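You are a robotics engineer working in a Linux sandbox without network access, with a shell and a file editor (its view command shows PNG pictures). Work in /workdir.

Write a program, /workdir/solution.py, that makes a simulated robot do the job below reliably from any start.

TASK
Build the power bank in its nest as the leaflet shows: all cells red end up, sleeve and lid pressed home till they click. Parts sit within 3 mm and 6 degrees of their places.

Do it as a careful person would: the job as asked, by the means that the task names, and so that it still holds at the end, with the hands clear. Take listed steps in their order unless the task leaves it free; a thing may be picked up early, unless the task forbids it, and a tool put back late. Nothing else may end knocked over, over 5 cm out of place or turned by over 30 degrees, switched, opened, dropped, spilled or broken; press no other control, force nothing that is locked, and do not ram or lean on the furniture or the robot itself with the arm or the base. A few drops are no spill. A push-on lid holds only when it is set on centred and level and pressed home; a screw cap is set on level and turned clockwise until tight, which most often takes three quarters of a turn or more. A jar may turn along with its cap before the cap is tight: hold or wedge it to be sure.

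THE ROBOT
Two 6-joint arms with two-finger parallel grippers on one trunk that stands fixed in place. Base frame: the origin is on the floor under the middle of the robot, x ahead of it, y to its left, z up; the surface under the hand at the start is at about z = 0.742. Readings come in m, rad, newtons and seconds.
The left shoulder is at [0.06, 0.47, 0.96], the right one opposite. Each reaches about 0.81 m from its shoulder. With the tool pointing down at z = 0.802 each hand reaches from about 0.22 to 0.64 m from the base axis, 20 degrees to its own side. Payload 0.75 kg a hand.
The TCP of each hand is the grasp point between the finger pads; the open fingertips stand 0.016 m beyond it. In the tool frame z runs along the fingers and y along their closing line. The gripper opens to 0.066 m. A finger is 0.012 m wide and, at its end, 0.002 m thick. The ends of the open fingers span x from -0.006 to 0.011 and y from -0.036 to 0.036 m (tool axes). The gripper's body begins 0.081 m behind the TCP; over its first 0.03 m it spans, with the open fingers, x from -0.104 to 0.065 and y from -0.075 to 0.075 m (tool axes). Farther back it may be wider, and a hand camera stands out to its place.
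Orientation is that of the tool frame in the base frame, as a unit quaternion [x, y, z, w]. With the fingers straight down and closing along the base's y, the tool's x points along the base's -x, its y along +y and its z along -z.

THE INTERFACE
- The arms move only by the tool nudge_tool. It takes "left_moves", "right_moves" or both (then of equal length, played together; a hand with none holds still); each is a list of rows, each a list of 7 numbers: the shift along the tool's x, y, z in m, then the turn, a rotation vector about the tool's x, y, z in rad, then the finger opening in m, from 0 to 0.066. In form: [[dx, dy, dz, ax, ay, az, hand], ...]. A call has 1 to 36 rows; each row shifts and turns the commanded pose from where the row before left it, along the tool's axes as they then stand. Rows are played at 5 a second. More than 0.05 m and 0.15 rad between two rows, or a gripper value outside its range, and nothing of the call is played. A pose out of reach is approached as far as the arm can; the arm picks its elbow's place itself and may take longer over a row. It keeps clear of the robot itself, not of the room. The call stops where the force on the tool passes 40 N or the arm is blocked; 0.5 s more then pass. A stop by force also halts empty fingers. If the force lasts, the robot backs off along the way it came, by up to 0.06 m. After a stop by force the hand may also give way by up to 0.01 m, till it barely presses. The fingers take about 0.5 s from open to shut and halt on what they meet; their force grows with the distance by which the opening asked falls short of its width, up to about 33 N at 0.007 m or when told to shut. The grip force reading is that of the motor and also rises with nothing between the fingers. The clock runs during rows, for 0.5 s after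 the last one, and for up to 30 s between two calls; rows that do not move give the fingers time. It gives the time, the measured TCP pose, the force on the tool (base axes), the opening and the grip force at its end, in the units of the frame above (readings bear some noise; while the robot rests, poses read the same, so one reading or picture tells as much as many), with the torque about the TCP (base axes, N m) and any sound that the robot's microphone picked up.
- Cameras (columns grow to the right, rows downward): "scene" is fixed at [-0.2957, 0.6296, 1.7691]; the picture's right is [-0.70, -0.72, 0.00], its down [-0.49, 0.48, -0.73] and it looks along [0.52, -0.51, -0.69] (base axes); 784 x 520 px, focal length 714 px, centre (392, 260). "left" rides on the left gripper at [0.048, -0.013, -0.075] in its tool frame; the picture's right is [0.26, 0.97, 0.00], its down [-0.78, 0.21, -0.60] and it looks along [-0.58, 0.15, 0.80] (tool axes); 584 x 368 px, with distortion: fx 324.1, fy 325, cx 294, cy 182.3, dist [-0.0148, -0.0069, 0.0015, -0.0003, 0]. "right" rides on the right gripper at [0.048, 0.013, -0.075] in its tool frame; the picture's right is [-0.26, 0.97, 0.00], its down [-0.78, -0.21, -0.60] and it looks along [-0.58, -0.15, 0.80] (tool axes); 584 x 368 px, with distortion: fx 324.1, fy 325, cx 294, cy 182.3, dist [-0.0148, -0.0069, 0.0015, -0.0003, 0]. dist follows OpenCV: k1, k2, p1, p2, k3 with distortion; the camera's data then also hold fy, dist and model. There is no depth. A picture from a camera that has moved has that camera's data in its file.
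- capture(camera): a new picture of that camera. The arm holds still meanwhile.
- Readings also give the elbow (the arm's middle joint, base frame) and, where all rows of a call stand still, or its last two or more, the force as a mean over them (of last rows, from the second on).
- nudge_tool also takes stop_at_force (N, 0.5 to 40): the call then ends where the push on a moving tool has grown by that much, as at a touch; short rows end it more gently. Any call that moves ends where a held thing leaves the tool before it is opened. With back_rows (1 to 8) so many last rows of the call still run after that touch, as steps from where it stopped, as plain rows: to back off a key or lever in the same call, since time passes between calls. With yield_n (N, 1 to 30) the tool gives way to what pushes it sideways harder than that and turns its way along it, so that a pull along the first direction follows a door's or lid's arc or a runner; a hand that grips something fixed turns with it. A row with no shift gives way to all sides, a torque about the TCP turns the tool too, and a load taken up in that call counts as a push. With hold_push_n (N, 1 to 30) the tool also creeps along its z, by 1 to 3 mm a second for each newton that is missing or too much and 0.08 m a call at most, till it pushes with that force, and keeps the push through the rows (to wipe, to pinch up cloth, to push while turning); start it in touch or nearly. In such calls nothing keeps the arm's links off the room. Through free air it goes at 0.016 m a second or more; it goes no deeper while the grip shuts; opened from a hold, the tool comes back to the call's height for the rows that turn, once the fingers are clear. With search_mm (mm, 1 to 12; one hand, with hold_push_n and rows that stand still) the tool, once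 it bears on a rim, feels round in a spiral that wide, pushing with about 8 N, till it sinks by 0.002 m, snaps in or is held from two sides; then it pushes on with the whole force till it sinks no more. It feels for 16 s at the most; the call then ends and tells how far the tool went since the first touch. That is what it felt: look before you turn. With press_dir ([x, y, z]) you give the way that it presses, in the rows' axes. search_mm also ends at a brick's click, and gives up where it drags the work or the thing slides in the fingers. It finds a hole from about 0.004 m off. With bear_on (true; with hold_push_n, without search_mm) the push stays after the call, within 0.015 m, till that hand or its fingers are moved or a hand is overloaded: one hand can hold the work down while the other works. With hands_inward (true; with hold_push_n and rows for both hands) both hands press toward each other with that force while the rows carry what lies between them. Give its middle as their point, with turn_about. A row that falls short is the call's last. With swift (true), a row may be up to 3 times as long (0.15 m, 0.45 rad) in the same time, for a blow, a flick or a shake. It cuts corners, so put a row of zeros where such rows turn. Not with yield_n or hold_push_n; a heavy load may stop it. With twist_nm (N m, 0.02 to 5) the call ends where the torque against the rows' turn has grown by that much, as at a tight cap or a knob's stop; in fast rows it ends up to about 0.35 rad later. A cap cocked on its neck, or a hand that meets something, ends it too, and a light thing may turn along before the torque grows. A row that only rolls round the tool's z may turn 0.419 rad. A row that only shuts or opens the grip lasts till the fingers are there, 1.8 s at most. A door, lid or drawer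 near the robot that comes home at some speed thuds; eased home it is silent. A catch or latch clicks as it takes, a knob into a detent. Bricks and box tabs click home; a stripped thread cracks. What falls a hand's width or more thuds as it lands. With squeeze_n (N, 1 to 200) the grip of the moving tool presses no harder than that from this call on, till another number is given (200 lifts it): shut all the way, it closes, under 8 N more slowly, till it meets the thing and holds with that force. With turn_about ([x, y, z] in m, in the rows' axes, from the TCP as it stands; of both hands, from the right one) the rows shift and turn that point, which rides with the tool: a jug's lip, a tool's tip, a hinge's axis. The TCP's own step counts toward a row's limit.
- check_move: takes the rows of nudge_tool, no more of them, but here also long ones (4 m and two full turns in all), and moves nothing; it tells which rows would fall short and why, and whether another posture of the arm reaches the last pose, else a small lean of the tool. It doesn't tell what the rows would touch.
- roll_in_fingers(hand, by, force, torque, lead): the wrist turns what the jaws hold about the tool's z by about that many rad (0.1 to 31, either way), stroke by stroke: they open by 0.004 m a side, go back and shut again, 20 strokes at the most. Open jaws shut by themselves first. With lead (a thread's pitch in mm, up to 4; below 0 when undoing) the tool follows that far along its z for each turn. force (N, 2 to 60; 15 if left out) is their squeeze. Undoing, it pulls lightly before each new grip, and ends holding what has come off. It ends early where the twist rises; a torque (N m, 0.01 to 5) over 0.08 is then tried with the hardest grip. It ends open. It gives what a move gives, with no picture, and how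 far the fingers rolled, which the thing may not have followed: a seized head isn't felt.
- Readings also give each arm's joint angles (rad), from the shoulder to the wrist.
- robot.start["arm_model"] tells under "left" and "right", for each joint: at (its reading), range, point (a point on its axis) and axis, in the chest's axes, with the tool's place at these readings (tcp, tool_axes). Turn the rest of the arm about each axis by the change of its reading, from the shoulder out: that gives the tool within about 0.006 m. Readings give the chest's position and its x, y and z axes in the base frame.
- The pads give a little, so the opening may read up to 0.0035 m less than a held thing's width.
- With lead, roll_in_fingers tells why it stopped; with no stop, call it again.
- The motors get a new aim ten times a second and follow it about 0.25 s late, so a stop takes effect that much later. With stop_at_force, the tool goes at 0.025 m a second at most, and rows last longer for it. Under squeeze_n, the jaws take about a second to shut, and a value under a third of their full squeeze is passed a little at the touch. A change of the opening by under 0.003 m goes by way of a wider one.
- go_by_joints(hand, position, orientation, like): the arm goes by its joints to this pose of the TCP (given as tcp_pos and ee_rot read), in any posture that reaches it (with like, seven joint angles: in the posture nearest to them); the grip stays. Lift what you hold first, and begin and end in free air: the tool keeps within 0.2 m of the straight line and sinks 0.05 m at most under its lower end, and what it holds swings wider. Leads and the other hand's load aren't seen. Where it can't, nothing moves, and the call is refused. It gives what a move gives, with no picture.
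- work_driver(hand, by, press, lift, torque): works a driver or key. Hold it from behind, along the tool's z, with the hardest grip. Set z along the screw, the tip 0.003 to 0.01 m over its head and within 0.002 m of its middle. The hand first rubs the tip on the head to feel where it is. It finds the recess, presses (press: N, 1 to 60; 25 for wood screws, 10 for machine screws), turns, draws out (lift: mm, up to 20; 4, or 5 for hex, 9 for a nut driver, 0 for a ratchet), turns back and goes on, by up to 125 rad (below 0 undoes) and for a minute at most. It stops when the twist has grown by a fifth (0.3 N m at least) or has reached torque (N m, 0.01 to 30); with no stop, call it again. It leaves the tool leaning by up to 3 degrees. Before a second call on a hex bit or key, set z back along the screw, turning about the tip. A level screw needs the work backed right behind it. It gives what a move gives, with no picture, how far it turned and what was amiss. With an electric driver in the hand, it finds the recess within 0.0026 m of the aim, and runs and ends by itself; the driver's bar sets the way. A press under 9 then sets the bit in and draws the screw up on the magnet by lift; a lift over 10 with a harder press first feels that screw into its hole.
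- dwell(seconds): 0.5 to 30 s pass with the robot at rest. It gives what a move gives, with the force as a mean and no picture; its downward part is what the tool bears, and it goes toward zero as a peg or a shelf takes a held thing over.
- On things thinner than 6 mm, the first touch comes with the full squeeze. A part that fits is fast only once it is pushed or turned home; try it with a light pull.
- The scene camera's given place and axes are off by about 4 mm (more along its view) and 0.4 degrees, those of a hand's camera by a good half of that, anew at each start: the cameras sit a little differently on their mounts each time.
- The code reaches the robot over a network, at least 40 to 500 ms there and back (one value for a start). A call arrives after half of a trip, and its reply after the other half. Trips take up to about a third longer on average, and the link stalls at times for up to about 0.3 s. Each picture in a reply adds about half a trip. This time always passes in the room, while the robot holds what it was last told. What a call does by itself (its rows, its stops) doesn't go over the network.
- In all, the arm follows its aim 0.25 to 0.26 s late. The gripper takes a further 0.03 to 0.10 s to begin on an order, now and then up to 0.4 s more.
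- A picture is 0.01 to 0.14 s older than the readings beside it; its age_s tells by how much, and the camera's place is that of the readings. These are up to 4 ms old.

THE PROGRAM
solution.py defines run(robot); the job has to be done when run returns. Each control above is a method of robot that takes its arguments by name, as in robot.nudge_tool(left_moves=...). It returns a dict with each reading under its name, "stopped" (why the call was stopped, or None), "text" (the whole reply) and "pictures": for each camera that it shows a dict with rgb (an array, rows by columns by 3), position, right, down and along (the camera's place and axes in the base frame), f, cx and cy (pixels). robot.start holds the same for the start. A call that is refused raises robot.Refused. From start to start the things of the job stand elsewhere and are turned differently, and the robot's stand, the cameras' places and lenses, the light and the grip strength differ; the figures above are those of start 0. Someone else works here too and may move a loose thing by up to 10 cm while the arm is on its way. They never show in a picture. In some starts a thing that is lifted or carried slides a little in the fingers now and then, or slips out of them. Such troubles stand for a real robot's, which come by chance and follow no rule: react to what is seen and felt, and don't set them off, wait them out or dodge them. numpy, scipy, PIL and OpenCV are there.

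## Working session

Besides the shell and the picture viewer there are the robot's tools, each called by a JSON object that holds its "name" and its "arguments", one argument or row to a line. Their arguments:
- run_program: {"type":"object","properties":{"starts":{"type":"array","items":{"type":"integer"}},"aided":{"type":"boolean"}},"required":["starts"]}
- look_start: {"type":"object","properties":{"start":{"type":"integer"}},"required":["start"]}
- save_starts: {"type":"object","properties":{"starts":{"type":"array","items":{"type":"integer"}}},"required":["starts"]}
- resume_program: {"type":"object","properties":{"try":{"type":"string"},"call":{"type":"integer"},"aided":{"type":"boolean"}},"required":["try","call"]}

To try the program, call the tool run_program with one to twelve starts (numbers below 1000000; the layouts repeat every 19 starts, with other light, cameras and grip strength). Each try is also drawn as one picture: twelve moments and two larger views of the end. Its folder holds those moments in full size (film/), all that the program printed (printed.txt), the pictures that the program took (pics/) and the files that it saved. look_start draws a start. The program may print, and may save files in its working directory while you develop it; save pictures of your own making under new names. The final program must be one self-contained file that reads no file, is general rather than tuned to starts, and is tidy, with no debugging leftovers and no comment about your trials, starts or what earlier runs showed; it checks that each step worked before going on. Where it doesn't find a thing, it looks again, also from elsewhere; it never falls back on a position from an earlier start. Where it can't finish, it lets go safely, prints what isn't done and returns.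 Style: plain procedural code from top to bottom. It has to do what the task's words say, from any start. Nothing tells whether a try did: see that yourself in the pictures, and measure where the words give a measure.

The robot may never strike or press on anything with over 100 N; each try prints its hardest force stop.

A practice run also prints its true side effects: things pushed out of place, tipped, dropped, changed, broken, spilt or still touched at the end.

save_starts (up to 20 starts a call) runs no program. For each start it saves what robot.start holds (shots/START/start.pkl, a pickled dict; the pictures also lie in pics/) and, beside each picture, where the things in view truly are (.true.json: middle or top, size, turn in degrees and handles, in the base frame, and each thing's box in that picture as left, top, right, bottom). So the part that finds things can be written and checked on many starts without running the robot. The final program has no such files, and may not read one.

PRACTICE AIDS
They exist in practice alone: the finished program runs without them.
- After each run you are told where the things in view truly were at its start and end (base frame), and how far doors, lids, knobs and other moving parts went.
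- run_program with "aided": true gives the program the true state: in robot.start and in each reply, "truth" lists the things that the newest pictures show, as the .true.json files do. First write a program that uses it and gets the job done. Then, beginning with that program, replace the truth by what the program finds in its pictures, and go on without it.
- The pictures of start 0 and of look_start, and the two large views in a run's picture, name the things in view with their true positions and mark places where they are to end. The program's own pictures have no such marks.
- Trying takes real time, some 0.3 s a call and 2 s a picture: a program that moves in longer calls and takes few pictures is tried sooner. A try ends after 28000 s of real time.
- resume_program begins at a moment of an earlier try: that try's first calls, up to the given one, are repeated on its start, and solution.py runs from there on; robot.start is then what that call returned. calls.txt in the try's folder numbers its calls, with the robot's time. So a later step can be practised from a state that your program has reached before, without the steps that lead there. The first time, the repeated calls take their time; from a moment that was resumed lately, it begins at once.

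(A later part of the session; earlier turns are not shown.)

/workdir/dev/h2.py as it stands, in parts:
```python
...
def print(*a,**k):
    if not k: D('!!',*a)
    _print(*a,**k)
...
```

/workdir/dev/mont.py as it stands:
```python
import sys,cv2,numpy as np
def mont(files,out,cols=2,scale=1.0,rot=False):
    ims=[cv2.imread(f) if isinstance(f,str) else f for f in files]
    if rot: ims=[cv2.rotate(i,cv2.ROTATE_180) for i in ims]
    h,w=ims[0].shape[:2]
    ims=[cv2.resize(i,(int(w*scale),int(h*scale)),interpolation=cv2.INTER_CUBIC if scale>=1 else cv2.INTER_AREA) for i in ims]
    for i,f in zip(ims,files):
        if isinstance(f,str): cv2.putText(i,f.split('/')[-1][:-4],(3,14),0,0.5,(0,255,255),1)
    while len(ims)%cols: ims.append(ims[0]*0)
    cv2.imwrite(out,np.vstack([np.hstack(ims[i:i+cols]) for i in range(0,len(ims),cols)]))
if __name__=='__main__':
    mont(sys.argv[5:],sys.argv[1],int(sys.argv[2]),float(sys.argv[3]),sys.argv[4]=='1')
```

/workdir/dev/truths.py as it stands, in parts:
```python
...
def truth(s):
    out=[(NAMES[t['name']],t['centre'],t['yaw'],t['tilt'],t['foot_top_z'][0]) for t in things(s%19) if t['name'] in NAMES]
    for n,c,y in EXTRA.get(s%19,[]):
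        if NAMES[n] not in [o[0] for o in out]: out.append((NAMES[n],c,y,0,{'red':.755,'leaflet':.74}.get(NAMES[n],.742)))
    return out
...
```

```bash
cd /workdir && cat src/m_search.py src/n_handle.py
```

```text
# ----------------------------------------------------------------------------
# Searching: where to point a camera, and what to conclude from what it shows.
# ----------------------------------------------------------------------------

PITCH = 10 * MM
GROUND = ground(PITCH)
FIRST_VIEWS = (  # the point looked at, heading and slant in degrees, and distance; for the left arm
    ((0.42, 0.10), -15, 33, 0.40), ((0.28, 0.08), -20, 18, 0.35), ((0.30, 0.34), 0, 15, 0.35),
    ((0.43, 0.34), 0, 28, 0.37), ((0.59, 0.32), 0, 42, 0.42), ((0.60, 0.10), -10, 48, 0.55))


def loose_things(job):
    return [thing for thing in known(job) if thing.width and not thing.holder and not thing.built]


def is_sure(thing):
    """A thing is surely there once it has been seen from two directions."""
    return thing.ends_known and (np.array(thing.sightings) @ thing.sightings[0]).min() < np.cos(10 * DEG)


def lose(job, thing):
    """Forgets where a thing is; the search for it will begin there."""
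    job.unseen = np.maximum(job.unseen, 0.2 + np.exp(-(np.linalg.norm(GROUND - middle_of(thing), axis=2) / 0.15) ** 2))
    thing.pose = thing.holder = None


def unsettle(job, thing):
    """Has a thing looked for afresh from the side before anything relies on its place."""
    doubt(job, thing, free_axes(thing, thing.pose, (4, 4, 2), 3, 5))
    thing.sightings, thing.misses = thing.sightings[-1:], 0


def mistaken(job, view, thing, fit):
    """Whether the thing turned half round, or another of its colour and width, fits the picture better."""
    blinds, spread = blinds_for(job, view, thing), at_rest(thing, thing.pose, 1.5, 1.5)
    rivals = [locate(view, other.form, thing.pose @ level((0, 0, 0), yaw), spread, blinds)
              for other in job.things if (other.colour, other.width) == (thing.colour, thing.width) and not other.built
              for yaw in (0, np.pi)[other is thing:3 - min(other.folds, 2)]]
    return any(rival.support > fit.support + 0.06 for rival in filter(None, rivals))


def note_ground(job, view):
    """Keeps the maps of where bare mat is, and of where nobody has looked yet."""
    points = GROUND.reshape(-1, 3)
    blinds = [(form, T, 4 * MM) for form, T, _ in blinds_for(job, view)]
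    away = np.linalg.norm(points - view.pose[:3, 3], axis=1)
    seen = unhidden(view, points, blinds) & (away < 0.5)
    job.mat.flat[seen] = share_of(view, "mat", points[seen, None]) > 0.5
    job.unseen.flat[seen] *= away[seen] * 1.2


def take_stock(job, arm):
    """One picture of the table: confirms things, forgets those that are not there, and finds new ones."""
    things = [thing for thing in known(job) if thing.kind in ("nest", "stand")] + loose_things(job)
    view = look(job, arm, things)
    for thing in things:
        fit = view.fits[thing.name]
        if fit and fit.shown > 0.6 and in_range(view, thing, middle_of(thing)):
            if fit.counts and thing.width and thing.folds < ROUND and mistaken(job, view, thing, fit):
                thing.misses = 2
            elif fit.counts and fit.support > thing.good - 0.1:
                note_sighting(job, view, thing)
            elif fit.shown > 0.8 and not fit.counts and not thing.built:
                thing.misses += 1
        if thing.misses >= min(len(thing.sightings), 2):
            lose(job, thing)
    discover(job, view)
    note_ground(job, view)
    return view


def camera_toward(target, heading, slant, distance):
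    """A camera pose that shows the target in the part of the picture that the fingers leave free."""
    ray = about_z(heading) @ about_y(np.pi - slant) @ UP
    return pose(target - distance * ray, about_z(heading) @ about_y(np.pi - slant - 17 * DEG) @ about_z(np.pi / 2))


def face(job, target, distance, thing=None):
    """Takes a free hand to where its camera sees the target, from a direction not yet tried; gives its arm."""
    cameras = np.array([camera_toward(target, heading * DEG, slant * DEG, distance * farther)
                        for heading in range(0, 360, 20) for slant in (8, 22, 36, 50) for farther in (1, 1.3)])
    rays = unit(target - cameras[:, :3, 3])
    shunned = [ray for point, ray in job.faced[-30:] if size(point - target) < 0.04] + (thing.sightings if thing else [])
    costs = sum(3 * np.exp((rays @ ray - 1) / 0.03) for ray in shunned) + np.tile((0, 1), len(rays) // 2)
    if thing and not thing.ends_known:
        costs = costs + 5 * (np.abs(rays @ thing.pose[:3, 2]) < 0.5)
    options = []
    for arm in job.arms.values():
        tools = cameras @ inv(arm.mount)
        effort = 0.3 * np.linalg.norm(motor_angles(arm, tools) - arm.joints, axis=1) + posture_cost(arm, tools)
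        options += [(cost, arm, tool, ray) for cost, tool, ray in zip(costs + effort, tools, rays)
                    if np.isfinite(cost) and not load_of(job, arm)]
    cloud, others = cloud_of(known(job)), [other for other in known(job) if other is not thing]
    for _, arm, tool, ray in sorted(options, key=lambda option: option[0]):
        eye = (tool @ arm.mount)[:3, 3]
        if (not any(hidden(other.form, pose_of(other), eye, target[None] - 12 * MM * ray, 3 * MM) for other in others)
                and room_at(job, arm, motor_angles(arm, tool), cloud) > 25 * MM):
            job.faced.append((target, ray))
            arm.opening = WIDE_OPEN
            travel(job, arm, tool)
            return arm
    return None


def least_seen(job):
    """The patch of open table that most needs a look."""
    points = GROUND.reshape(-1, 3)
    for thing in known(job):
        job.unseen.flat[hidden(thing.form, pose_of(thing), middle_of(thing) + 3 * UP, points, 4 * MM)] = 0
    beside_mat = cv2.distanceTransform(np.uint8(~job.mat), cv2.DIST_L2, 3) * PITCH
    need = cv2.GaussianBlur(job.unseen ** 2 / (1 + (beside_mat / 0.12) ** 2), (0, 0), 2.5)
    return points[need.argmax()]


def search(job, most=40):
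    """Looks round till every thing has been found and seen from two sides, with so many pictures at most."""
    for _ in range(most):
        thing = next((thing for thing in known(job) if thing.kind in KINDS and not is_sure(thing)), None)
        if thing:
            arm, sightings = face(job, middle_of(thing), 0.17 + thing.form["radius"], thing), len(thing.sightings)
            if arm:
                take_stock(job, arm)
            if thing.pose is not None and len(thing.sightings) == sightings:
                thing.misses += 0.5
                if thing.misses >= 1.5:
                    lose(job, thing)
        elif all(thing.pose is not None for thing in job.things if thing.kind != "stand"):
            return
        else:
            target = least_seen(job)
            arm = face(job, target + 5 * MM * UP, 0.28)
            if arm:
                take_stock(job, arm)
            job.unseen[np.linalg.norm(GROUND - target, axis=2) < 0.04] *= 0.5


def survey(job):
    """A first look from high above the near edge of the table, where nothing tall can be in the way."""
    views = []
    for arm, side in zip(job.arms.values(), SIDES):
        for (x, y), heading, slant, distance in FIRST_VIEWS:
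            camera = camera_toward(np.array([x, side * y, TABLE]), side * heading * DEG, slant * DEG, distance)
            travel(job, arm, camera @ inv(arm.mount))
            views.append(take_stock(job, arm))
    leaflet, T = job.named["leaflet"], find_leaflet(job, views)
    for thing in known(job):
        if hidden(leaflet.form, T, views[-1].pose[:3, 3], middle_of(thing)[None], -10 * MM) and not is_sure(thing):
            lose(job, thing)
    if job.named["nest"].pose is None:
        believe(job, leaflet, T, spread_of(0, 0))
    else:
        believe_on(job, leaflet, job.named["nest"], inv(job.named["nest"].pose) @ T, spread_of(0, 0))
# ----------------------------------------------------------------------------
# Handling: picking up, lowering into a place, letting go.
# ----------------------------------------------------------------------------

SQUEEZE = 32
LIGHT_PUSH, HARD_PUSH = 4 * MM, 28 * MM
FEEL_ROUND = np.array([(0, 0, 0), (0, 0, 0), (1, 0, 0), (-1, 0, 0), (0, 1, 0), (0, -1, 0)]) * 1.2 * MM


def lower(job, arm, miss_of, until, entry=None):
    """Lowers the tool till it is `until` above its goal or is held up, steering by the miss that
    `miss_of` tells, in short steps near the height `entry`. Gives the height that it has got to."""
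    height, stuck = np.inf, 0
    for _ in range(60):
        miss, pressed = miss_of(), bearing(arm)
        stuck = stuck + 1 if pressed > 0.6 * LIGHT_PUSH and height + miss[2] < 0.4 * MM else 0
        height = -miss[2]
        if height < until + 0.5 * MM or stuck > 2:
            break
        to_entry = height - (until if entry is None or height < entry - 2 * MM else entry)
        sink = min(np.clip(0.5 * to_entry, 2.5 * MM, 8 * MM), LIGHT_PUSH - pressed, height - until + 0.5 * MM)
        steer(job, arm, miss, max(sink, -MM))
    return -miss_of()[2]


def centre(job, arm, miss_of, within):
    """Steers on the level till the miss is small enough."""
    for _ in range(10):
        if size(miss_of()[:2]) < within:
            break
        steer(job, arm, miss_of(), 0)


def come_down_to(job, arm, tool):
    follow(job, arm, [motor_angles(arm, tool)], stride=15 * MM)


def grips(arm, thing):
    return abs(arm.gap - thing.width + MM) < 3 * MM


def check_table(job, arm, thing):
    """Makes sure that the thing, and whatever else shows in the picture, has stayed where it was."""
    expected = [(other, other.pose) for other in known(job)]
    view = take_stock(job, arm)
    for other, T in expected:
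        gone = other.pose is None or other is thing and not confirmed(view, thing)
        if gone or size(step_between(T, other.pose) / np.repeat([20 * MM, 20 * DEG], 3)) > 1:
            raise Trouble(f"the {other.kind} is not where it was")


def pick_up(job, arm, thing, grip):
    def miss():
        return apply(thing.pose @ grip, TIP) - apply(tool_pose(arm), TIP)

    clear = max(apply(thing.pose, thing.form["corners"])[:, 2].max() - apply(thing.pose @ grip, TIP)[2], 0)
    arm.opening = WIDE_OPEN
    travel(job, arm, raised(thing.pose @ grip, clear + HOVER))
    doubt(job, thing, free_axes(thing, thing.pose, (3, 3, 0.5), 0.3, 3))
    check_table(job, arm, thing)
    come_down_to(job, arm, raised(thing.pose @ grip, clear + 28 * MM))
    come_down_to(job, arm, raised(thing.pose @ grip, clear + 14 * MM))
    check_table(job, arm, thing)
    arm.opening = opening_for(thing, 4 * MM)
    height = lower(job, arm, miss, 0)
    for other in [job.named["stand"], *loose_things(job)]:
        if other.pose is not None and other is not thing and size(middle_of(other) - middle_of(thing)) < 0.2:
            doubt(job, other, free_axes(other, other.pose, (1.2, 1.2, 0.1), 0.2, 1))
    if height > 2 * MM:
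        raise Trouble(f"the fingers do not get round the {thing.kind}")
    set_opening(job, arm, 0, squeeze_n=SQUEEZE)
    if not grips(arm, thing):
        set_opening(job, arm, max(opening_for(thing, 4 * MM), arm.gap + 6 * MM))
        raise Trouble(f"the {thing.kind} is not in the fingers")
    take_hold(job, arm, thing)
    rise(job, arm, HOVER)
    get_clear(job, arm)
    check_load(job, arm, thing)


def take_hold(job, arm, thing):
    """The jaws centre the thing and square it to their closing line; the rest stays as it was seen."""
    held = inv(tool_pose(arm)) @ thing.pose
    if thing.folds == ROUND:
        held = moved(held, np.r_[0, 0, 0, np.cross(held[:3, 2], unit(held[:3, 2] * (1, 0, 1)))])
    else:
        held = moved(held, np.r_[0, 0, 0, np.cross(held[:3, 1], np.array([0, np.sign(held[1, 1]), 0]))])
    held[1, 3] = 0
    believe(job, thing, held, spread_of((0, 0.3, 0), (0.4, 0, 0.4)) + slide_in_jaws(held, 1, 1.5), arm)


def slide_in_jaws(held, shift, angle):
    """The covariance of a slide along the pads, and of a swing about the line between them."""
    X = carried_to(TIP, held[:3, 3])
    return X @ spread_of((shift, 0.05, shift), (0.05, angle, 0.05)) @ X.T


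def check_load(job, arm, thing, others=()):
    """Sees how the thing now sits in the fingers."""
    for shift, angle in ((0.5, 1), (4, 6)):
        doubt(job, thing, slide_in_jaws(thing.pose, shift, angle))
        if confirmed(look(job, arm, [thing, *others]), thing) and grips(arm, thing):
            return
    raise Trouble(f"the {thing.kind} does not show in the fingers")


def landmarks(job, place):
    nest = job.named["nest"]
    return [nest] + [place.base] * (place.base is not nest) if place.base else []


def miss_of_place(thing, place):
    return pose_at(place)[:3, 3] - pose_of(thing)[:3, 3]


def put_down(job, arm, thing, place, spin):
    """Lowers the held thing into a place. Where it meets the rim, it is lifted and tried a little aside."""
    def tool_goal():
        return pose_at(place) @ spin @ inv(thing.pose)

    def miss():
        return miss_of_place(thing, place) + aside

    around = landmarks(job, place)
    for base in around[1:]:
        doubt(job, base, spread_of((0.3, 0.3, 0.1), (0.1, 0.1, 0.3)))
    travel(job, arm, raised(tool_goal(), place.entry + HOVER))
    check_load(job, arm, thing, around)
    come_down_to(job, arm, raised(tool_goal(), place.entry + 30 * MM))
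    for aside in FEEL_ROUND:
        come_down_to(job, arm, raised(tool_goal(), place.entry + 17 * MM))
        check_load(job, arm, thing, around)
        lower(job, arm, miss, place.entry + 6 * MM)
        if place.base:
            look(job, arm, [thing, *around])
            centre(job, arm, miss, MM)
        height = lower(job, arm, miss, place.lift or -MM, place.entry)
        if place.lift > place.entry:
            look(job, arm, [thing, *around])
            centre(job, arm, miss, 0.4 * MM)
        if height < place.lift + (2 if place.base else 6) * MM or height < place.entry - 4 * MM:
            return
        rise(job, arm, 28 * MM)
    raise Trouble(f"the {thing.kind} does not go into its place")


def press_home(job, arm, thing, place, clicks):
    """Pushes harder and harder till there have been more than `clicks` clicks."""
    for _ in range(12):
        if job.clicks > clicks or bearing(arm) > HARD_PUSH:
            break
        steer(job, arm, miss_of_place(thing, place), 4 * MM)
    if job.clicks == clicks:
        raise Trouble(f"the {thing.kind} does not click")


def let_go(job, arm, thing, place):
    """Opens as wide as there is room, with the arm slack so that it does not spring aside."""
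    if not place.lift:
        slacken(job, arm)
    tool, cloud = tool_pose(arm), cloud_of(known(job))
    openings = [opening_for(thing, margin * MM) for margin in (8, 6, 4, 3, 2)]
    rooms = [distance_to(jaws_shape(round(opening / MM)), tool, cloud, 2 * MM) for opening in openings]
    spread = free_axes(thing, pose_at(place), 2.5, 3, 2)
    if place.base:
        believe_on(job, thing, place.base, place.offset, spread)
    else:
        believe(job, thing, raised(pose_of(thing), place.offset[2, 3] - pose_of(thing)[2, 3]), spread)
    set_opening(job, arm, openings[np.argmax(np.array(rooms) >= min(1.5 * MM, rooms[-1]))])
    rise(job, arm, HOVER)
    set_opening(job, arm, WIDE_OPEN)
```

```bash
cd /workdir && cat src/o_main.py dev/h2.py dev/ck.py dev/show.py
```

```text
# ----------------------------------------------------------------------------
# The job.
# ----------------------------------------------------------------------------

ORDER = ("cap", "green", "cage", *["cell"] * 6, "blue", "red", "button", "sleeve", "lid")
LATCHING = ("sleeve", "lid")
MOST_LEGS = 24
SEATS = {  # what a part sits on and where; over that, the heights of the first touch and of letting go; in mm
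    "cap": ("nest", (0, 0, 0.2), 3.5, (0,)),
    "green": ("cap", (0, 0, 7.8), 5.2, (6.5, 8, 9.5, 11, 13)),
    "cage": ("cap", (0, 0, 9.4), 3.6, (0,)),
    "cell": ("cage", (0, 0, 0.9), 35, (10, 14, 18, 22, 26)),
    "blue": ("cage", (0, 0, 67.4), 13, (0,)),
    "red": ("cage", (0, 0, 74.1), 5.4, (0,)),
    "button": ("red", (*SWITCH, 3.65), 3.7, (0,)),
    "sleeve": ("cap", (0, 0, 7), 85, (0,)),
    "lid": ("sleeve", (0, 0, 75.4), 14, (0,)),
}


def begin(robot):
    """The records of both arms and of all things. Each camera's mount is trued up on its own fingers."""
    names = [name for kind in KINDS for name in ([f"cell {k + 1}" for k in range(6)] if kind == "cell" else [kind])]
    job = Record(robot=robot, arms={}, things=[], clicks=0, setbacks=0, faced=[], dice=np.random.default_rng(0),
                 spread=block_diag(ARM_SPREAD, ARM_SPREAD, np.zeros((6 * len(names) + 6,) * 2)),
                 mat=np.zeros(GROUND.shape[:2], bool), unseen=np.ones(GROUND.shape[:2]))
    for k, name in enumerate(names + ["leaflet"]):
        sort = name.split()[0]
        job.things.append(Record(name=name, kind=sort, pose=None, holder=None, built=False, slot=48 + 6 * k,
                                 **vars(KINDS.get(sort) or kind(leaflet_shape(), "pale"))))
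    job.named = {thing.name: thing for thing in job.things}
    for k, hand in enumerate(HANDS):
        joints = joints_read(robot.start, hand)
        mount = inv(tool_at(hand, joints)) @ view_of(robot.start["pictures"][hand]).stated
        job.arms[hand] = Record(hand=hand, slot=24 * k, joints=joints, zeros=np.zeros(6), mount=mount,
                                stated_mount=mount, base=np.eye(4), wobble=np.zeros(6), aim=joints,
                                aim_known=False, opening=WIDE_OPEN, gap=robot.start[hand + "_opening"])
    for arm in job.arms.values():
        view = take_view(job, arm)
        track(job, view, Record(form=view.jaws, pose=np.eye(4), holder=arm, slot=None, fair=0.6, good=0.6), [])
        arm.tint = finger_tint(view)
    return job


def seats_for(job, sort):
    base, (x, y, z), entry, lifts = SEATS[sort]
    offsets = [pose(np.array([*xy, z]) * MM) for xy in (POCKETS if sort == "cell" else [(x, y)])]
    taken = [thing.pose[:3, 3] for thing in job.things if thing.built and thing.kind == sort]
    return [site(job.named[base], offset, entry * MM, lift * MM, lift / 8) for offset in offsets for lift in lifts
            if all(size((job.named[base].pose @ offset)[:3, 3] - other) > 10 * MM for other in taken)]


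def spots_for(job, thing, stance=np.eye(4)):
    """Places on the bare mat, away from the nest, where a thing can be set down."""
    free = np.uint8(job.mat)
    others = cloud_of(other for other in known(job) if other is not thing)
    cells = np.round((others[:, :2] - GROUND[0, 0, :2]) / PITCH).astype(int)
    free[tuple(cells[((cells >= 0) & (cells < free.shape)).all(axis=1)].T)] = 0
    radius = np.linalg.norm(apply(stance, thing.form["corners"])[:, :2], axis=1).max()
    room = cv2.distanceTransform(np.pad(free, 1), cv2.DIST_L2, 5)[1:-1, 1:-1].ravel() * PITCH - radius
    points = GROUND.reshape(-1, 3)
    away = np.linalg.norm(points - job.named["nest"].pose[:3, 3], axis=1)
    costs = 3 * np.maximum(1 - room / (45 * MM), 0) + 3 * np.maximum(1 - (away - radius) / 0.14, 0)
    scores = (room > 14 * MM) * (away > radius + 75 * MM) * (away < 0.42) / (1 + costs + 5 * np.abs(points[:, 1]))
    yaws = np.arange(0, 360 / (thing.folds if stance is not LYING else 1), 30) * DEG
    return [site(None, level(points[k], yaw) @ stance, cost=costs[k])
            for k in best_apart(points * (1, 1, 0), scores, 50 * MM, 12) for yaw in yaws]


def is_lying(thing):
    return tilt_of(pose_of(thing)) > 0.5


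def on_nest(job, thing):
    local = apply(inv(job.named["nest"].pose) @ pose_of(thing), thing.cloud)
    return (np.abs(local[:, :2]) < (52 * MM, 45 * MM)).all(axis=1).any()


def way_for(job, thing, to_seat, obstacles=None):
    """The next leg toward a thing's seat, or else toward a spot where it stands out of the way."""
    upright = spots_for(job, thing)
    lying = spots_for(job, thing, LYING) if thing.kind == "cell" and is_lying(thing) else []
    goals, spots = (seats_for(job, thing.kind), upright + lying) if to_seat else (upright, lying)
    leg = plan(job, thing, goals, spots, obstacles or known(job)) if goals else None
    return leg and Record(**vars(leg), thing=thing, to_seat=to_seat)


def hindrance(job, leg):
    """The loose thing that is most in the way of the hand on this leg."""
    def room(other):
        jaws, cloud = jaws_shape(round(opening_for(leg.thing, 4 * MM) / MM)), cloud_of([other])
        return min(distance_to(form, T, cloud) for form in (HAND, jaws) for T in (leg.thing.pose @ leg.grip, leg.tool))

    return min((other for other in loose_things(job) if other is not leg.thing), key=room, default=None)


def cheapest(legs):
    return min(filter(None, legs), key=lambda leg: leg.cost, default=None)


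def next_leg(job, sort):
    """What to move next so that a thing of this sort gets built in."""
    for thing in known(job):
        if thing.holder:
            to_seat = thing.kind == sort and job.setbacks % 3 < 2
            return way_for(job, thing, to_seat) or way_for(job, thing, False)
    loose = loose_things(job)
    astray = [thing for thing in loose if is_lying(thing) or on_nest(job, thing)]
    leg = cheapest(way_for(job, thing, thing.kind == sort) for thing in astray)
    if leg:
        return leg
    wanted = [thing for thing in loose if thing.kind == sort]
    leg = cheapest(way_for(job, thing, True) for thing in wanted)
    if not leg or leg.cost > 2 * RELAY_COST:
        fixed = [thing for thing in known(job) if thing.built or not thing.width]
        free = cheapest(way_for(job, thing, True, fixed) for thing in wanted)
        if free and (not leg or leg.cost > free.cost + RELAY_COST):
            return way_for(job, hindrance(job, free), False) or leg
    return leg


def sits_in(thing, place):
    """Whether a thing's estimate puts it down in its seat."""
    local = inv(pose_at(place)) @ thing.pose
    height, tilt = (5 * MM, 6 * DEG) if thing.kind == "cell" else (2 * MM, (7 if thing.folds == ROUND else 2.5) * DEG)
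    middle = apply(local, thing.form["middle"]) - thing.form["middle"]
    return size(middle[:2]) < 2.5 * MM and middle[2] < height and tilt_of(local) < tilt


def inspect(job, arm, thing, place):
    """Makes sure that a thing sits in its seat; if in doubt, from a second and third side."""
    for _ in range(3):
        view = look(job, arm, [*landmarks(job, place), thing])
        if confirmed(view, thing) and sits_in(thing, place) or thing.built:
            believe_on(job, thing, place.base, place.offset, free_axes(thing, pose_at(place), (0.6, 0.6, 0.3), 0.3, 0.8))
            track(job, view, thing, blinds_for(job, view, thing))
            thing.built = True
            return
        doubt(job, thing, free_axes(thing, thing.pose, 1.5, 2, 2))
        arm = face(job, middle_of(thing) + thing.form["middle"][2] * UP, 0.13 + thing.form["radius"], thing) or arm
    raise Trouble(f"the {thing.kind} does not sit in its place")


def carry(job, leg):
    thing, arm = leg.thing, leg.arm
    if not thing.holder:
        pick_up(job, arm, thing, leg.grip)
        leg = way_for(job, thing, leg.to_seat) or leg
    clicks = job.clicks
    put_down(job, arm, thing, leg.place, leg.spin)
    if leg.place.base and thing.kind in LATCHING:
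        press_home(job, arm, thing, leg.place, clicks)
        thing.built = True
    let_go(job, arm, thing, leg.place)
    if leg.place.base:
        inspect(job, arm, thing, leg.place)
    elif not confirmed(take_stock(job, arm), thing):
        raise Trouble(f"the {thing.kind} does not stand where it was put")


def get_ready(job):
    """Notices a thing that has left the fingers, and takes the hands out from among the things."""
    for arm in job.arms.values():
        thing = load_of(job, arm)
        if thing and not grips(arm, thing):
            lose(job, thing)
        get_clear(job, arm)


def build_in(job, sort):
    """Gets one more thing of this sort into its seat; tells whether that worked."""
    done, job.setbacks = sum(thing.built for thing in job.things), 0
    for _ in range(MOST_LEGS):
        leg = None
        try:
            get_ready(job)
            at_hand = any(thing.kind == sort and not thing.built for thing in known(job))
            search(job, 8 if at_hand and job.named["nest"].pose is not None else 30)
            leg = job.named["nest"].pose is not None and next_leg(job, sort)
            if not leg:
                raise Trouble(f"no way is found to take the {sort} to its place")
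            carry(job, leg)
        except Trouble as trouble:
            print(f"Setback: {trouble}.")
            job.setbacks += 1
            if leg and any(leg.thing is thing for thing in loose_things(job)):
                unsettle(job, leg.thing)
        if sum(thing.built for thing in job.things) > done:
            return True
    return False


def finish(job):
    """Sets down whatever is still held, and takes both hands away."""
    for arm in job.arms.values():
        for _ in range(3):
            with contextlib.suppress(Trouble):
                get_ready(job)
                leg = load_of(job, arm) and way_for(job, load_of(job, arm), False)
                if leg:
                    carry(job, leg)
                park(job, arm)


def run(robot):
    job = begin(robot)
    survey(job)
    search(job)
    left = list(ORDER)
    while left and build_in(job, left[0]):
        left.pop(0)
    finish(job)
    print(f"Not done: {', '.join(left)}." if left else "The power bank is built; sleeve and lid have clicked.")
import pickle,time,traceback
np.set_printoptions(precision=2,suppress=True,linewidth=200)
SC=np.repeat([MM,DEG],3)
LOG=[];VIEWS=[];STATE=None;JOB=[];SUM=[]
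f1=lambda v,s=1e3:' '.join('%.1f'%(x*s) for x in v)
_out=open('dbg.txt','w')
def D(*a):
    j=JOB[0] if JOB else None
    print(f'[{j.robot.n if j else 0}]',*a,file=_out,flush=True)
_print=print
def print(*a,**k):
    if not k: D('!!',*a)
    _print(*a,**k)
_steer=steer
def steer(job,arm,miss,sink):
    LOG.append((arm.hand,arm.aim.copy(),arm.joints.copy(),miss,bearing(arm)));D('      ',f1(miss),'p %.1f'%(bearing(arm)*1e3));_steer(job,arm,miss,sink)
_look=look
def look(job,arm,things):
    before={t.name:t.pose for t in things};v=_look(job,arm,things)
    VIEWS.append(Record(tag='',hand=arm.hand,jpg=cv2.imencode('.jpg',v.rgb,[1,97,cv2.IMWRITE_JPEG_SAMPLING_FACTOR,cv2.IMWRITE_JPEG_SAMPLING_FACTOR_444])[1],stated=v.stated,pose=v.pose,focal=v.focal,centre=v.centre,dist=v.dist,faint=v.faint,joints=arm.joints,gap=arm.gap,tool=tool_pose(arm),tint=arm.tint,mount=arm.mount,poses={t.name:pose_of(t) for t in known(job)},held=[t.name for t in job.things if t.holder],fits={n:f and (f.support,f.shown) for n,f in v.fits.items()}))
    D(f'  look{len(VIEWS)-1}{arm.hand[0]}:',' '.join(f'{n}{"" if f.counts else "?"} {f.support:.2f}/{f.shown:.1f}/{size(job.named[n].pose[:3,3]-before[n][:3,3])*1e3:.1f}' for n,f in v.fits.items() if f))
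    return v
def where(t): return f'{t.name} at {f1(middle_of(t))} yaw {yaw_of(pose_of(t))/DEG:.0f} tilt {tilt_of(pose_of(t))/DEG:.0f}'
_lose=lose
def lose(job,t): D('  LOSE',where(t));_lose(job,t)
_discover=discover
def discover(job,view):
    b={t.name for t in known(job)};_discover(job,view)
    for t in known(job):
        if t.name not in b: D('  FOUND',where(t));VIEWS[-1].poses[t.name]=t.pose;VIEWS[-1].fits[t.name]=None
_face=face
def face(job,target,d,thing=None):
    a=_face(job,target,d,thing);D('  face',f1(target),thing and thing.name,a and a.hand);return a
_way_for=way_for
def way_for(job,t,to_seat,ob=None):
    t0=time.process_time();leg=_way_for(job,t,to_seat,ob)
    D('  way',t.name,'held' if t.holder else '','seat' if to_seat else 'aside','free' if ob else '',leg and f'{leg.arm.hand} cost {leg.cost:.1f} final {leg.final} tilt {np.arccos(-leg.tool[2,2])/DEG:.0f} camup {leg.tool[2,0]>0} tip {f1(apply(leg.grip,TIP))} lift {leg.place.lift*1e3:.0f} to {f1(pose_at(leg.place)[:3,3])}','t %.1f'%(time.process_time()-t0));return leg
_carry=carry
def carry(job,leg):
    D('==',where(leg.thing),leg.arm.hand,'final',leg.final,'t %.0f'%job.reply['t']);SUM.append(leg.thing.name.replace('ell ','')+('' if leg.place.base else '~'));_carry(job,leg)
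_pick_up=pick_up
def pick_up(job,arm,t,grip):
    _pick_up(job,arm,t,grip);D('  held',f1(step_between(inv(grip),t.pose)/SC,1),'gap',arm.gap)
_put_down=put_down
def put_down(job,arm,t,place,spin):
    _put_down(job,arm,t,place,spin);D('  at',f1(step_between(pose_at(place)@spin,pose_of(t))/SC,1),'lift',place.lift,'p %.1f'%(bearing(arm)*1e3))
_sits_in=sits_in
def sits_in(t,place):
    r=_sits_in(t,place);D('  sits',r,f1(step_between(pose_at(place),t.pose)/SC,1));return r
_get_ready=get_ready
def get_ready(job):
    checkpoint(job);_get_ready(job)
class Counted:
    def __init__(s,r,n=0): s.r=r;s.n=n;s.start=r.start;s.Refused=r.Refused
    def __getattr__(s,k):
        f=getattr(s.r,k)
        def g(**kw):
            s.n+=1
            try: r=f(**kw)
            except s.Refused as e: D('   REFUSED',k,e);raise
            if r.get('heard'): D('   heard',r['heard'])
            if r.get('stopped'): D('   STOP',r['stopped'],'|',r['text'][:300].replace('\n',' '))
            return r
        return g
_begin=begin
def checkpoint(job):
    r=job.robot;job.robot=None;rep=job.reply;job.reply={k:v for k,v in rep.items() if k!='pictures'}
    keep=[(t.form,t.cloud) for t in job.things]
    for t in job.things: t.form=t.cloud=None
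    pickle.dump(job,open(f'ck_{r.n:04d}.pkl','wb'))
    for t,k in zip(job.things,keep): t.form,t.cloud=k
    job.robot=r;job.reply=rep
def restore(robot):
    import base64,zlib
    job=pickle.loads(zlib.decompress(base64.b85decode(STATE)));job.robot=Counted(robot,STATE_N)
    for t in job.things: vars(t).update(vars(KINDS.get(t.kind) or kind(leaflet_shape(),'pale')))
    return job
def begin(robot):
    JOB.append(_begin(Counted(robot)));return JOB[0]
_run=run
def run(robot):
    try:
        if STATE:
            job=restore(robot);JOB.append(job);left=list(ORDER)[sum(t.built for t in job.things):]
            while left and build_in(job,left[0]): left.pop(0)
            finish(job);print('left',left)
        else: _run(robot)
    except Exception: print(traceback.format_exc()[-900:])
    finally:
        job=JOB[0];print(' '.join(SUM),'| calls',job.robot.n,'views',len(VIEWS),'cpu %.0f'%time.process_time());job.robot=None;job.reply=None
        pickle.dump((job,LOG,VIEWS),open('log.pkl','wb'))
import sys,glob,base64,zlib,os
f=sorted(glob.glob(f'/workdir/runs/{sys.argv[1]}*/ck_*{sys.argv[2]}*.pkl'))[-1];n=int(os.path.basename(f)[3:7])
open('/workdir/dev/state.py','w').write(f'STATE={base64.b85encode(zlib.compress(open(f,"rb").read()))!r}\nSTATE_N={n}\n');print(f,n)
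import sys
sys.path.insert(0,'/workdir/dev')
from lib import *
def load(run):
    f=glob.glob(f'/workdir/runs/{run}*/log.pkl')[0];return pickle.load(open(f,'rb'))
def show(run,idx,cols=3,px=580,names=None,crop=False):
    job,LOG,V=load(run)[:3];forms={t.name:t.form for t in job.things};ims=[]
    for i in idx:
        v=V[i]
        if hasattr(v,'jpg'): v.rgb=cv2.imdecode(v.jpg,1)
        it=[(forms[n],v.poses[n]) for n in (names or v.fits) if n in v.poses]
        im=overlay(v,it,[(jaws_shape(round(v.gap/MM)),v.tool,0)],box=None if crop else 'all',px=px)
        cv2.putText(im,f'{i} {v.tag}',(3,14),0,.5,(0,255,255));ims.append(im)
    mont(ims,'/workdir/v/a.png',cols)
if __name__=='__main__':
    show(sys.argv[1],eval(sys.argv[2]),int(sys.argv[3]),int(sys.argv[4]),sys.argv[5].split(',') if len(sys.argv)>5 and sys.argv[5] else None,len(sys.argv)>6)
```

```bash
cd /workdir && cp -r src bak/src_c && cat dev/an14.py dev/lib.py dev/truths.py && ls dev && ls runs | tail -20
```

```text
import sys,re,collections;sys.path.insert(0,'/workdir/dev')
from lib import *
D=pickle.load(open('dev/deck.pkl','rb'))
from scipy.optimize import minimize
def edges(form,step=.008):
    pts=[]
    for c in form['solids']:
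        for s in ConvexHull(c).simplices:
            for a,b in itertools.combinations(c[s],2): pts+=list(np.linspace(a,b,int(size(a-b)/step)+2))
    pts=np.array(pts);return pts[np.unique(np.floor(pts/.004),axis=0,return_index=True)[1]]
H=edges(HAND);J=edges(jaws_shape(66));cl=np.r_[H,J];print(len(H),len(J))
P=np.array([apply(T,cl) for _,T,_ in D]);hit=np.array([d[2] for d in D]);P[...,1]=np.abs(P[...,1])
def box(P,lo,hi):
    d=np.maximum(lo-P,P-hi);return np.linalg.norm(np.maximum(d,0),axis=-1)+np.minimum(d.max(-1),0)
def dists(p):
    return np.minimum(box(P,np.array([-1,-1,p[2]]),np.array([p[0],p[6],p[1]])),box(P,np.array([-1,.47-p[4],.82]),np.array([p[3],.47+p[4],p[5]])))
def cost(p):
    d=dists(p).min(1)-p[7];r=np.where(hit,d,np.minimum(d,0));return np.log1p((r/.004)**2).sum()
x=np.array([.175,.835,.81,.16,.09,.88,.6,.01])
r=minimize(cost,x,method='Nelder-Mead',options=dict(initial_simplex=np.r_[[x],x+np.eye(8)*.01],maxfev=350));print(r.x*1e3,r.fun)
dd=dists(r.x);d=dd.min(1)-r.x[7];J_=dd.argmin(1)
print(np.percentile(d[hit]*1e3,[0,5,25,50,75,95,100]),np.percentile(d[~hit]*1e3,[0,2,5,25]))
for k in np.argsort(-np.abs(np.where(hit,d,np.minimum(d,0))))[:30]:
    T=D[k][1];j=J_[k]
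    print(D[k][0],hit[k],'%.0f'%(d[k]*1e3),T[:3,3],'pt',cl[j]*1e3,'at',P[k,j]*1e3)
for name,m in (('cam',(cl[J_,0]>30e-3)&(J_<len(H))),('brk',cl[J_,0]<-50e-3),('rail',(np.abs(cl[J_,1])>60e-3)&(J_<len(H))),('fing',J_>=len(H))): print(name,(m&hit).sum(),np.percentile(d[m&hit]*1e3,[5,25,50,75,95]))
import glob,pickle,json,time,sys,os
for _f in sorted(glob.glob('/workdir/src/*.py')): exec(compile(open(_f).read(),_f,'exec'))
sys.path.insert(0,'/workdir/dev')
from mont import mont
np.set_printoptions(precision=2,suppress=True,linewidth=200)
SC=np.repeat([MM,DEG],3)
def overlay(view,items,blinds=(),S=3,box=None,pad=12,px=520,gamma=0.8):
    im=cv2.resize((255*(view.rgb[:,:,::-1]/255)**gamma).astype('u1'),None,fx=S,fy=S,interpolation=cv2.INTER_CUBIC);U=[]
    for form,T in items:
        rows,_=visible_edges(view,form,T,[(f,t,0) for f,t in items if t is not T]+list(blinds));u=project(view,apply(T,rows[:,:3]))
        for p in u: cv2.circle(im,tuple(np.round(((p+.5)*S-.5)*8).astype(int)),9,(255,0,255),-1,cv2.LINE_AA,3)
        U.append(u)
    if box=='all': return cv2.resize(im,None,fx=px/im.shape[1],fy=px/im.shape[1],interpolation=cv2.INTER_AREA)[::-1,::-1].copy()
    U=np.vstack(U)
    if box is None: c=(U.min(0)+U.max(0))/2;r=np.ptp(U,axis=0).max()/2+pad
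    else: c,r=np.array(box[:2]),box[2]
    A=np.array([[-1,0,(c[0]+r)*S],[0,-1,(c[1]+r)*S]])*(px/(2*r*S))
    return cv2.warpAffine(im,A,(px,px),flags=cv2.INTER_AREA)
def bundle(build,par,free,views,Ts,iters=6,R=2.0):
    par=dict(par)
    for it in range(iters):
        form=build(par);forms=[build({**par,k:par[k]+1e-2}) for k in free]
        N=len(free)+6*len(views);H=np.eye(N)*1e-2;b=np.zeros(N);rs=[]
        for i,(v,T) in enumerate(zip(views,Ts)):
            eye=v.pose[:3,3];E=edges_seen_from(form,apply(inv(T),eye));P=apply(T,E[:,:3])
            ok=~hidden(form,T,eye,P)&unhidden(v,P,getattr(v,'blinds',()))
            u,n,mo=outline(v,E[ok],T)
            off,w=nearest_edges(v,u,n,E[ok,9],R);w=w*E[ok,10]/(1+(off/(R/3))**2)**2
            J=np.zeros((ok.sum(),N))
            for j,f in enumerate(forms):
                E2=edges_seen_from(f,apply(inv(T),eye))
                if len(E2)==len(E): J[:,j]=((project(v,apply(T,E2[ok,:3]))-u)*n).sum(1)/1e-2
            J[:,len(free)+6*i:][:,:6]=np.einsum('ni,nij->nj',n,mo)
            H+=J.T@(J*w[:,None]);b+=J.T@(w*off);rs.append(np.sqrt((w*off**2).sum()/w.sum()))
        x=np.linalg.solve(H,b)
        for j,k in enumerate(free): par[k]+=x[j]
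        Ts=[moved(T,x[len(free)+6*i:][:6]) for i,T in enumerate(Ts)]
    sd=np.sqrt(np.diag(np.linalg.inv(H)))*0.3
    print(', '.join(f'{k}={par[k]:.2f}'+(f'({sd[j]:.2f})' if sd[j]>.08 else '') for j,k in enumerate(free)),'rms',np.round(np.mean(rs),2))
    return par,Ts
import sys,re,glob,pickle
sys.path.insert(0,'/workdir/dev')
from maps import things
EXTRA={8:[('power button',(.515,-.301,.748),126)],17:[('power button',(.339,-.163,.748),0)],3:[('red control board',(.502,-.425,.76),-94)],
 5:[('board rest',(.374,-.342,.748),-83)],10:[('board rest',(.514,-.362,.748),-88)],14:[('board rest',(.463,-.272,.748),-91)],
 2:[('leaflet',(.629,-.062,.873),-90)],4:[('leaflet',(.624,0,.873),-90)],7:[('leaflet',(.624,.042,.873),-89)],15:[('leaflet',(.669,-.035,.873),-89)]}
NAMES={'bottom cap':'cap','green contact board':'green','cell cage':'cage','cell':'cell','blue contact board':'blue','red control board':'red','power button':'button','sleeve':'sleeve','port lid':'lid','cell stand':'stand','leaflet':'leaflet','board rest':'rest'}
def truth(s):
    out=[(NAMES[t['name']],t['centre'],t['yaw'],t['tilt'],t['foot_top_z'][0]) for t in things(s%19) if t['name'] in NAMES]
    for n,c,y in EXTRA.get(s%19,[]):
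        if NAMES[n] not in [o[0] for o in out]: out.append((NAMES[n],c,y,0,{'red':.755,'leaflet':.74}.get(NAMES[n],.742)))
    return out
if __name__=='__main__':
    for s in range(19): print(s,set(NAMES.values())-{o[0] for o in truth(s)})
    print([t for t in things(1) if t['name']=='board rest'])
an10.py
an11.py
an12.py
an13.py
an14.py
an15.py
an5.py
an6.py
an8.py
an9.py
base.py
bench.py
cal0_left.pkl
cal0_right.pkl
ck.py
col.pkl
col.py
col2.py
deck.pkl
dt.py
dt2.py
dt2_0.pkl
dt2_1.pkl
dt3.py
dt4.py
dt5.py
e1.py
e10.py
e11.py
e12.py
e2.py
e3.py
e4.py
e5.py
e6.py
e7.py
e8.py
e9.py
fit2_blue.pkl
fit2_cage.pkl
fit2_cap.pkl
fit2_cell.pkl
fit2_green.pkl
fit2_lid.pkl
fit2_nest.pkl
fit2_red.pkl
fit2_sleeve.pkl
fit_blue.pkl
fit_cage.pkl
fit_cap.pkl
fit_cell.pkl
fit_green.pkl
fit_lid.pkl
fit_nest.pkl
fit_red.pkl
fit_sleeve.pkl
fitfinger.py
fitmodels.py
gam.py
grip.py
h1.py
h2.py
jl.py
job0.pkl
joint.py
kin.py
last3.py
lib.py
log4.pkl
log5.pkl
maps.py
mk.sh
mont.py
nests.pkl
nests.py
refit.py
refit2.py
refit3.py
refit4.py
show.py
spec.py
state.py
sv.py
t_ekf.py
trk.py
truth0.py
truths.py
x1.py
x2.py
x3.py
022_start21
022_start22
022_start23
022_start24
022_start26
022_start27
022_start29
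022_start32
022_start33
022_start34
022_start36
023_start0
023_start1
023_start2
023_start4
024_start1
025_start1
026_start1
027_start2
028_start2
```

```bash
cd /workdir && python -c "
import sys;sys.path.insert(0,'dev')
from truths import truth
import json
for s in range(19):
    t=truth(s)
    print(s,type(t))
    break
print(t if not isinstance(t,dict) else list(t.items())[:3])
"
```

```text
0 <class 'list'>
[('cap', [0.288, -0.068, 0.749], 90.0, 0, 0.742), ('green', [0.411, -0.188, 0.756], -93.0, 0, 0.755), ('cage', [0.322, 0.296, 0.782], 54.0, 0, 0.742), ('cell', [0.483, 0.282, 0.772], -49.0, 0, 0.74), ('cell', [0.415, 0.305, 0.779], -50.0, 0, 0.747), ('cell', [0.415, 0.265, 0.779], -10.0, 0, 0.747), ('cell', [0.415, 0.225, 0.779], 30.0, 0, 0.747), ('cell', [0.299, 0.186, 0.774], -163.0, 0, 0.742), ('cell', [0.315, 0.067, 0.774], 27.0, 0, 0.742), ('blue', [0.405, -0.287, 0.759], -93.0, 0, 0.755), ('red', [0.4, -0.387, 0.76], -93.0, 0, 0.755), ('button', [0.339, 0.019, 0.748], 69.0, 0, 0.742), ('sleeve', [0.298, -0.441, 0.781], -167.0, 0, 0.742), ('lid', [0.239, 0.064, 0.749], -74.0, 0, 0.742), ('leaflet', [0.57, -0.005, 0.873], -91.0, 0, 0.74), ('stand', [0.415, 0.245, 0.753], -90.0, 0, 0.742)]
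```

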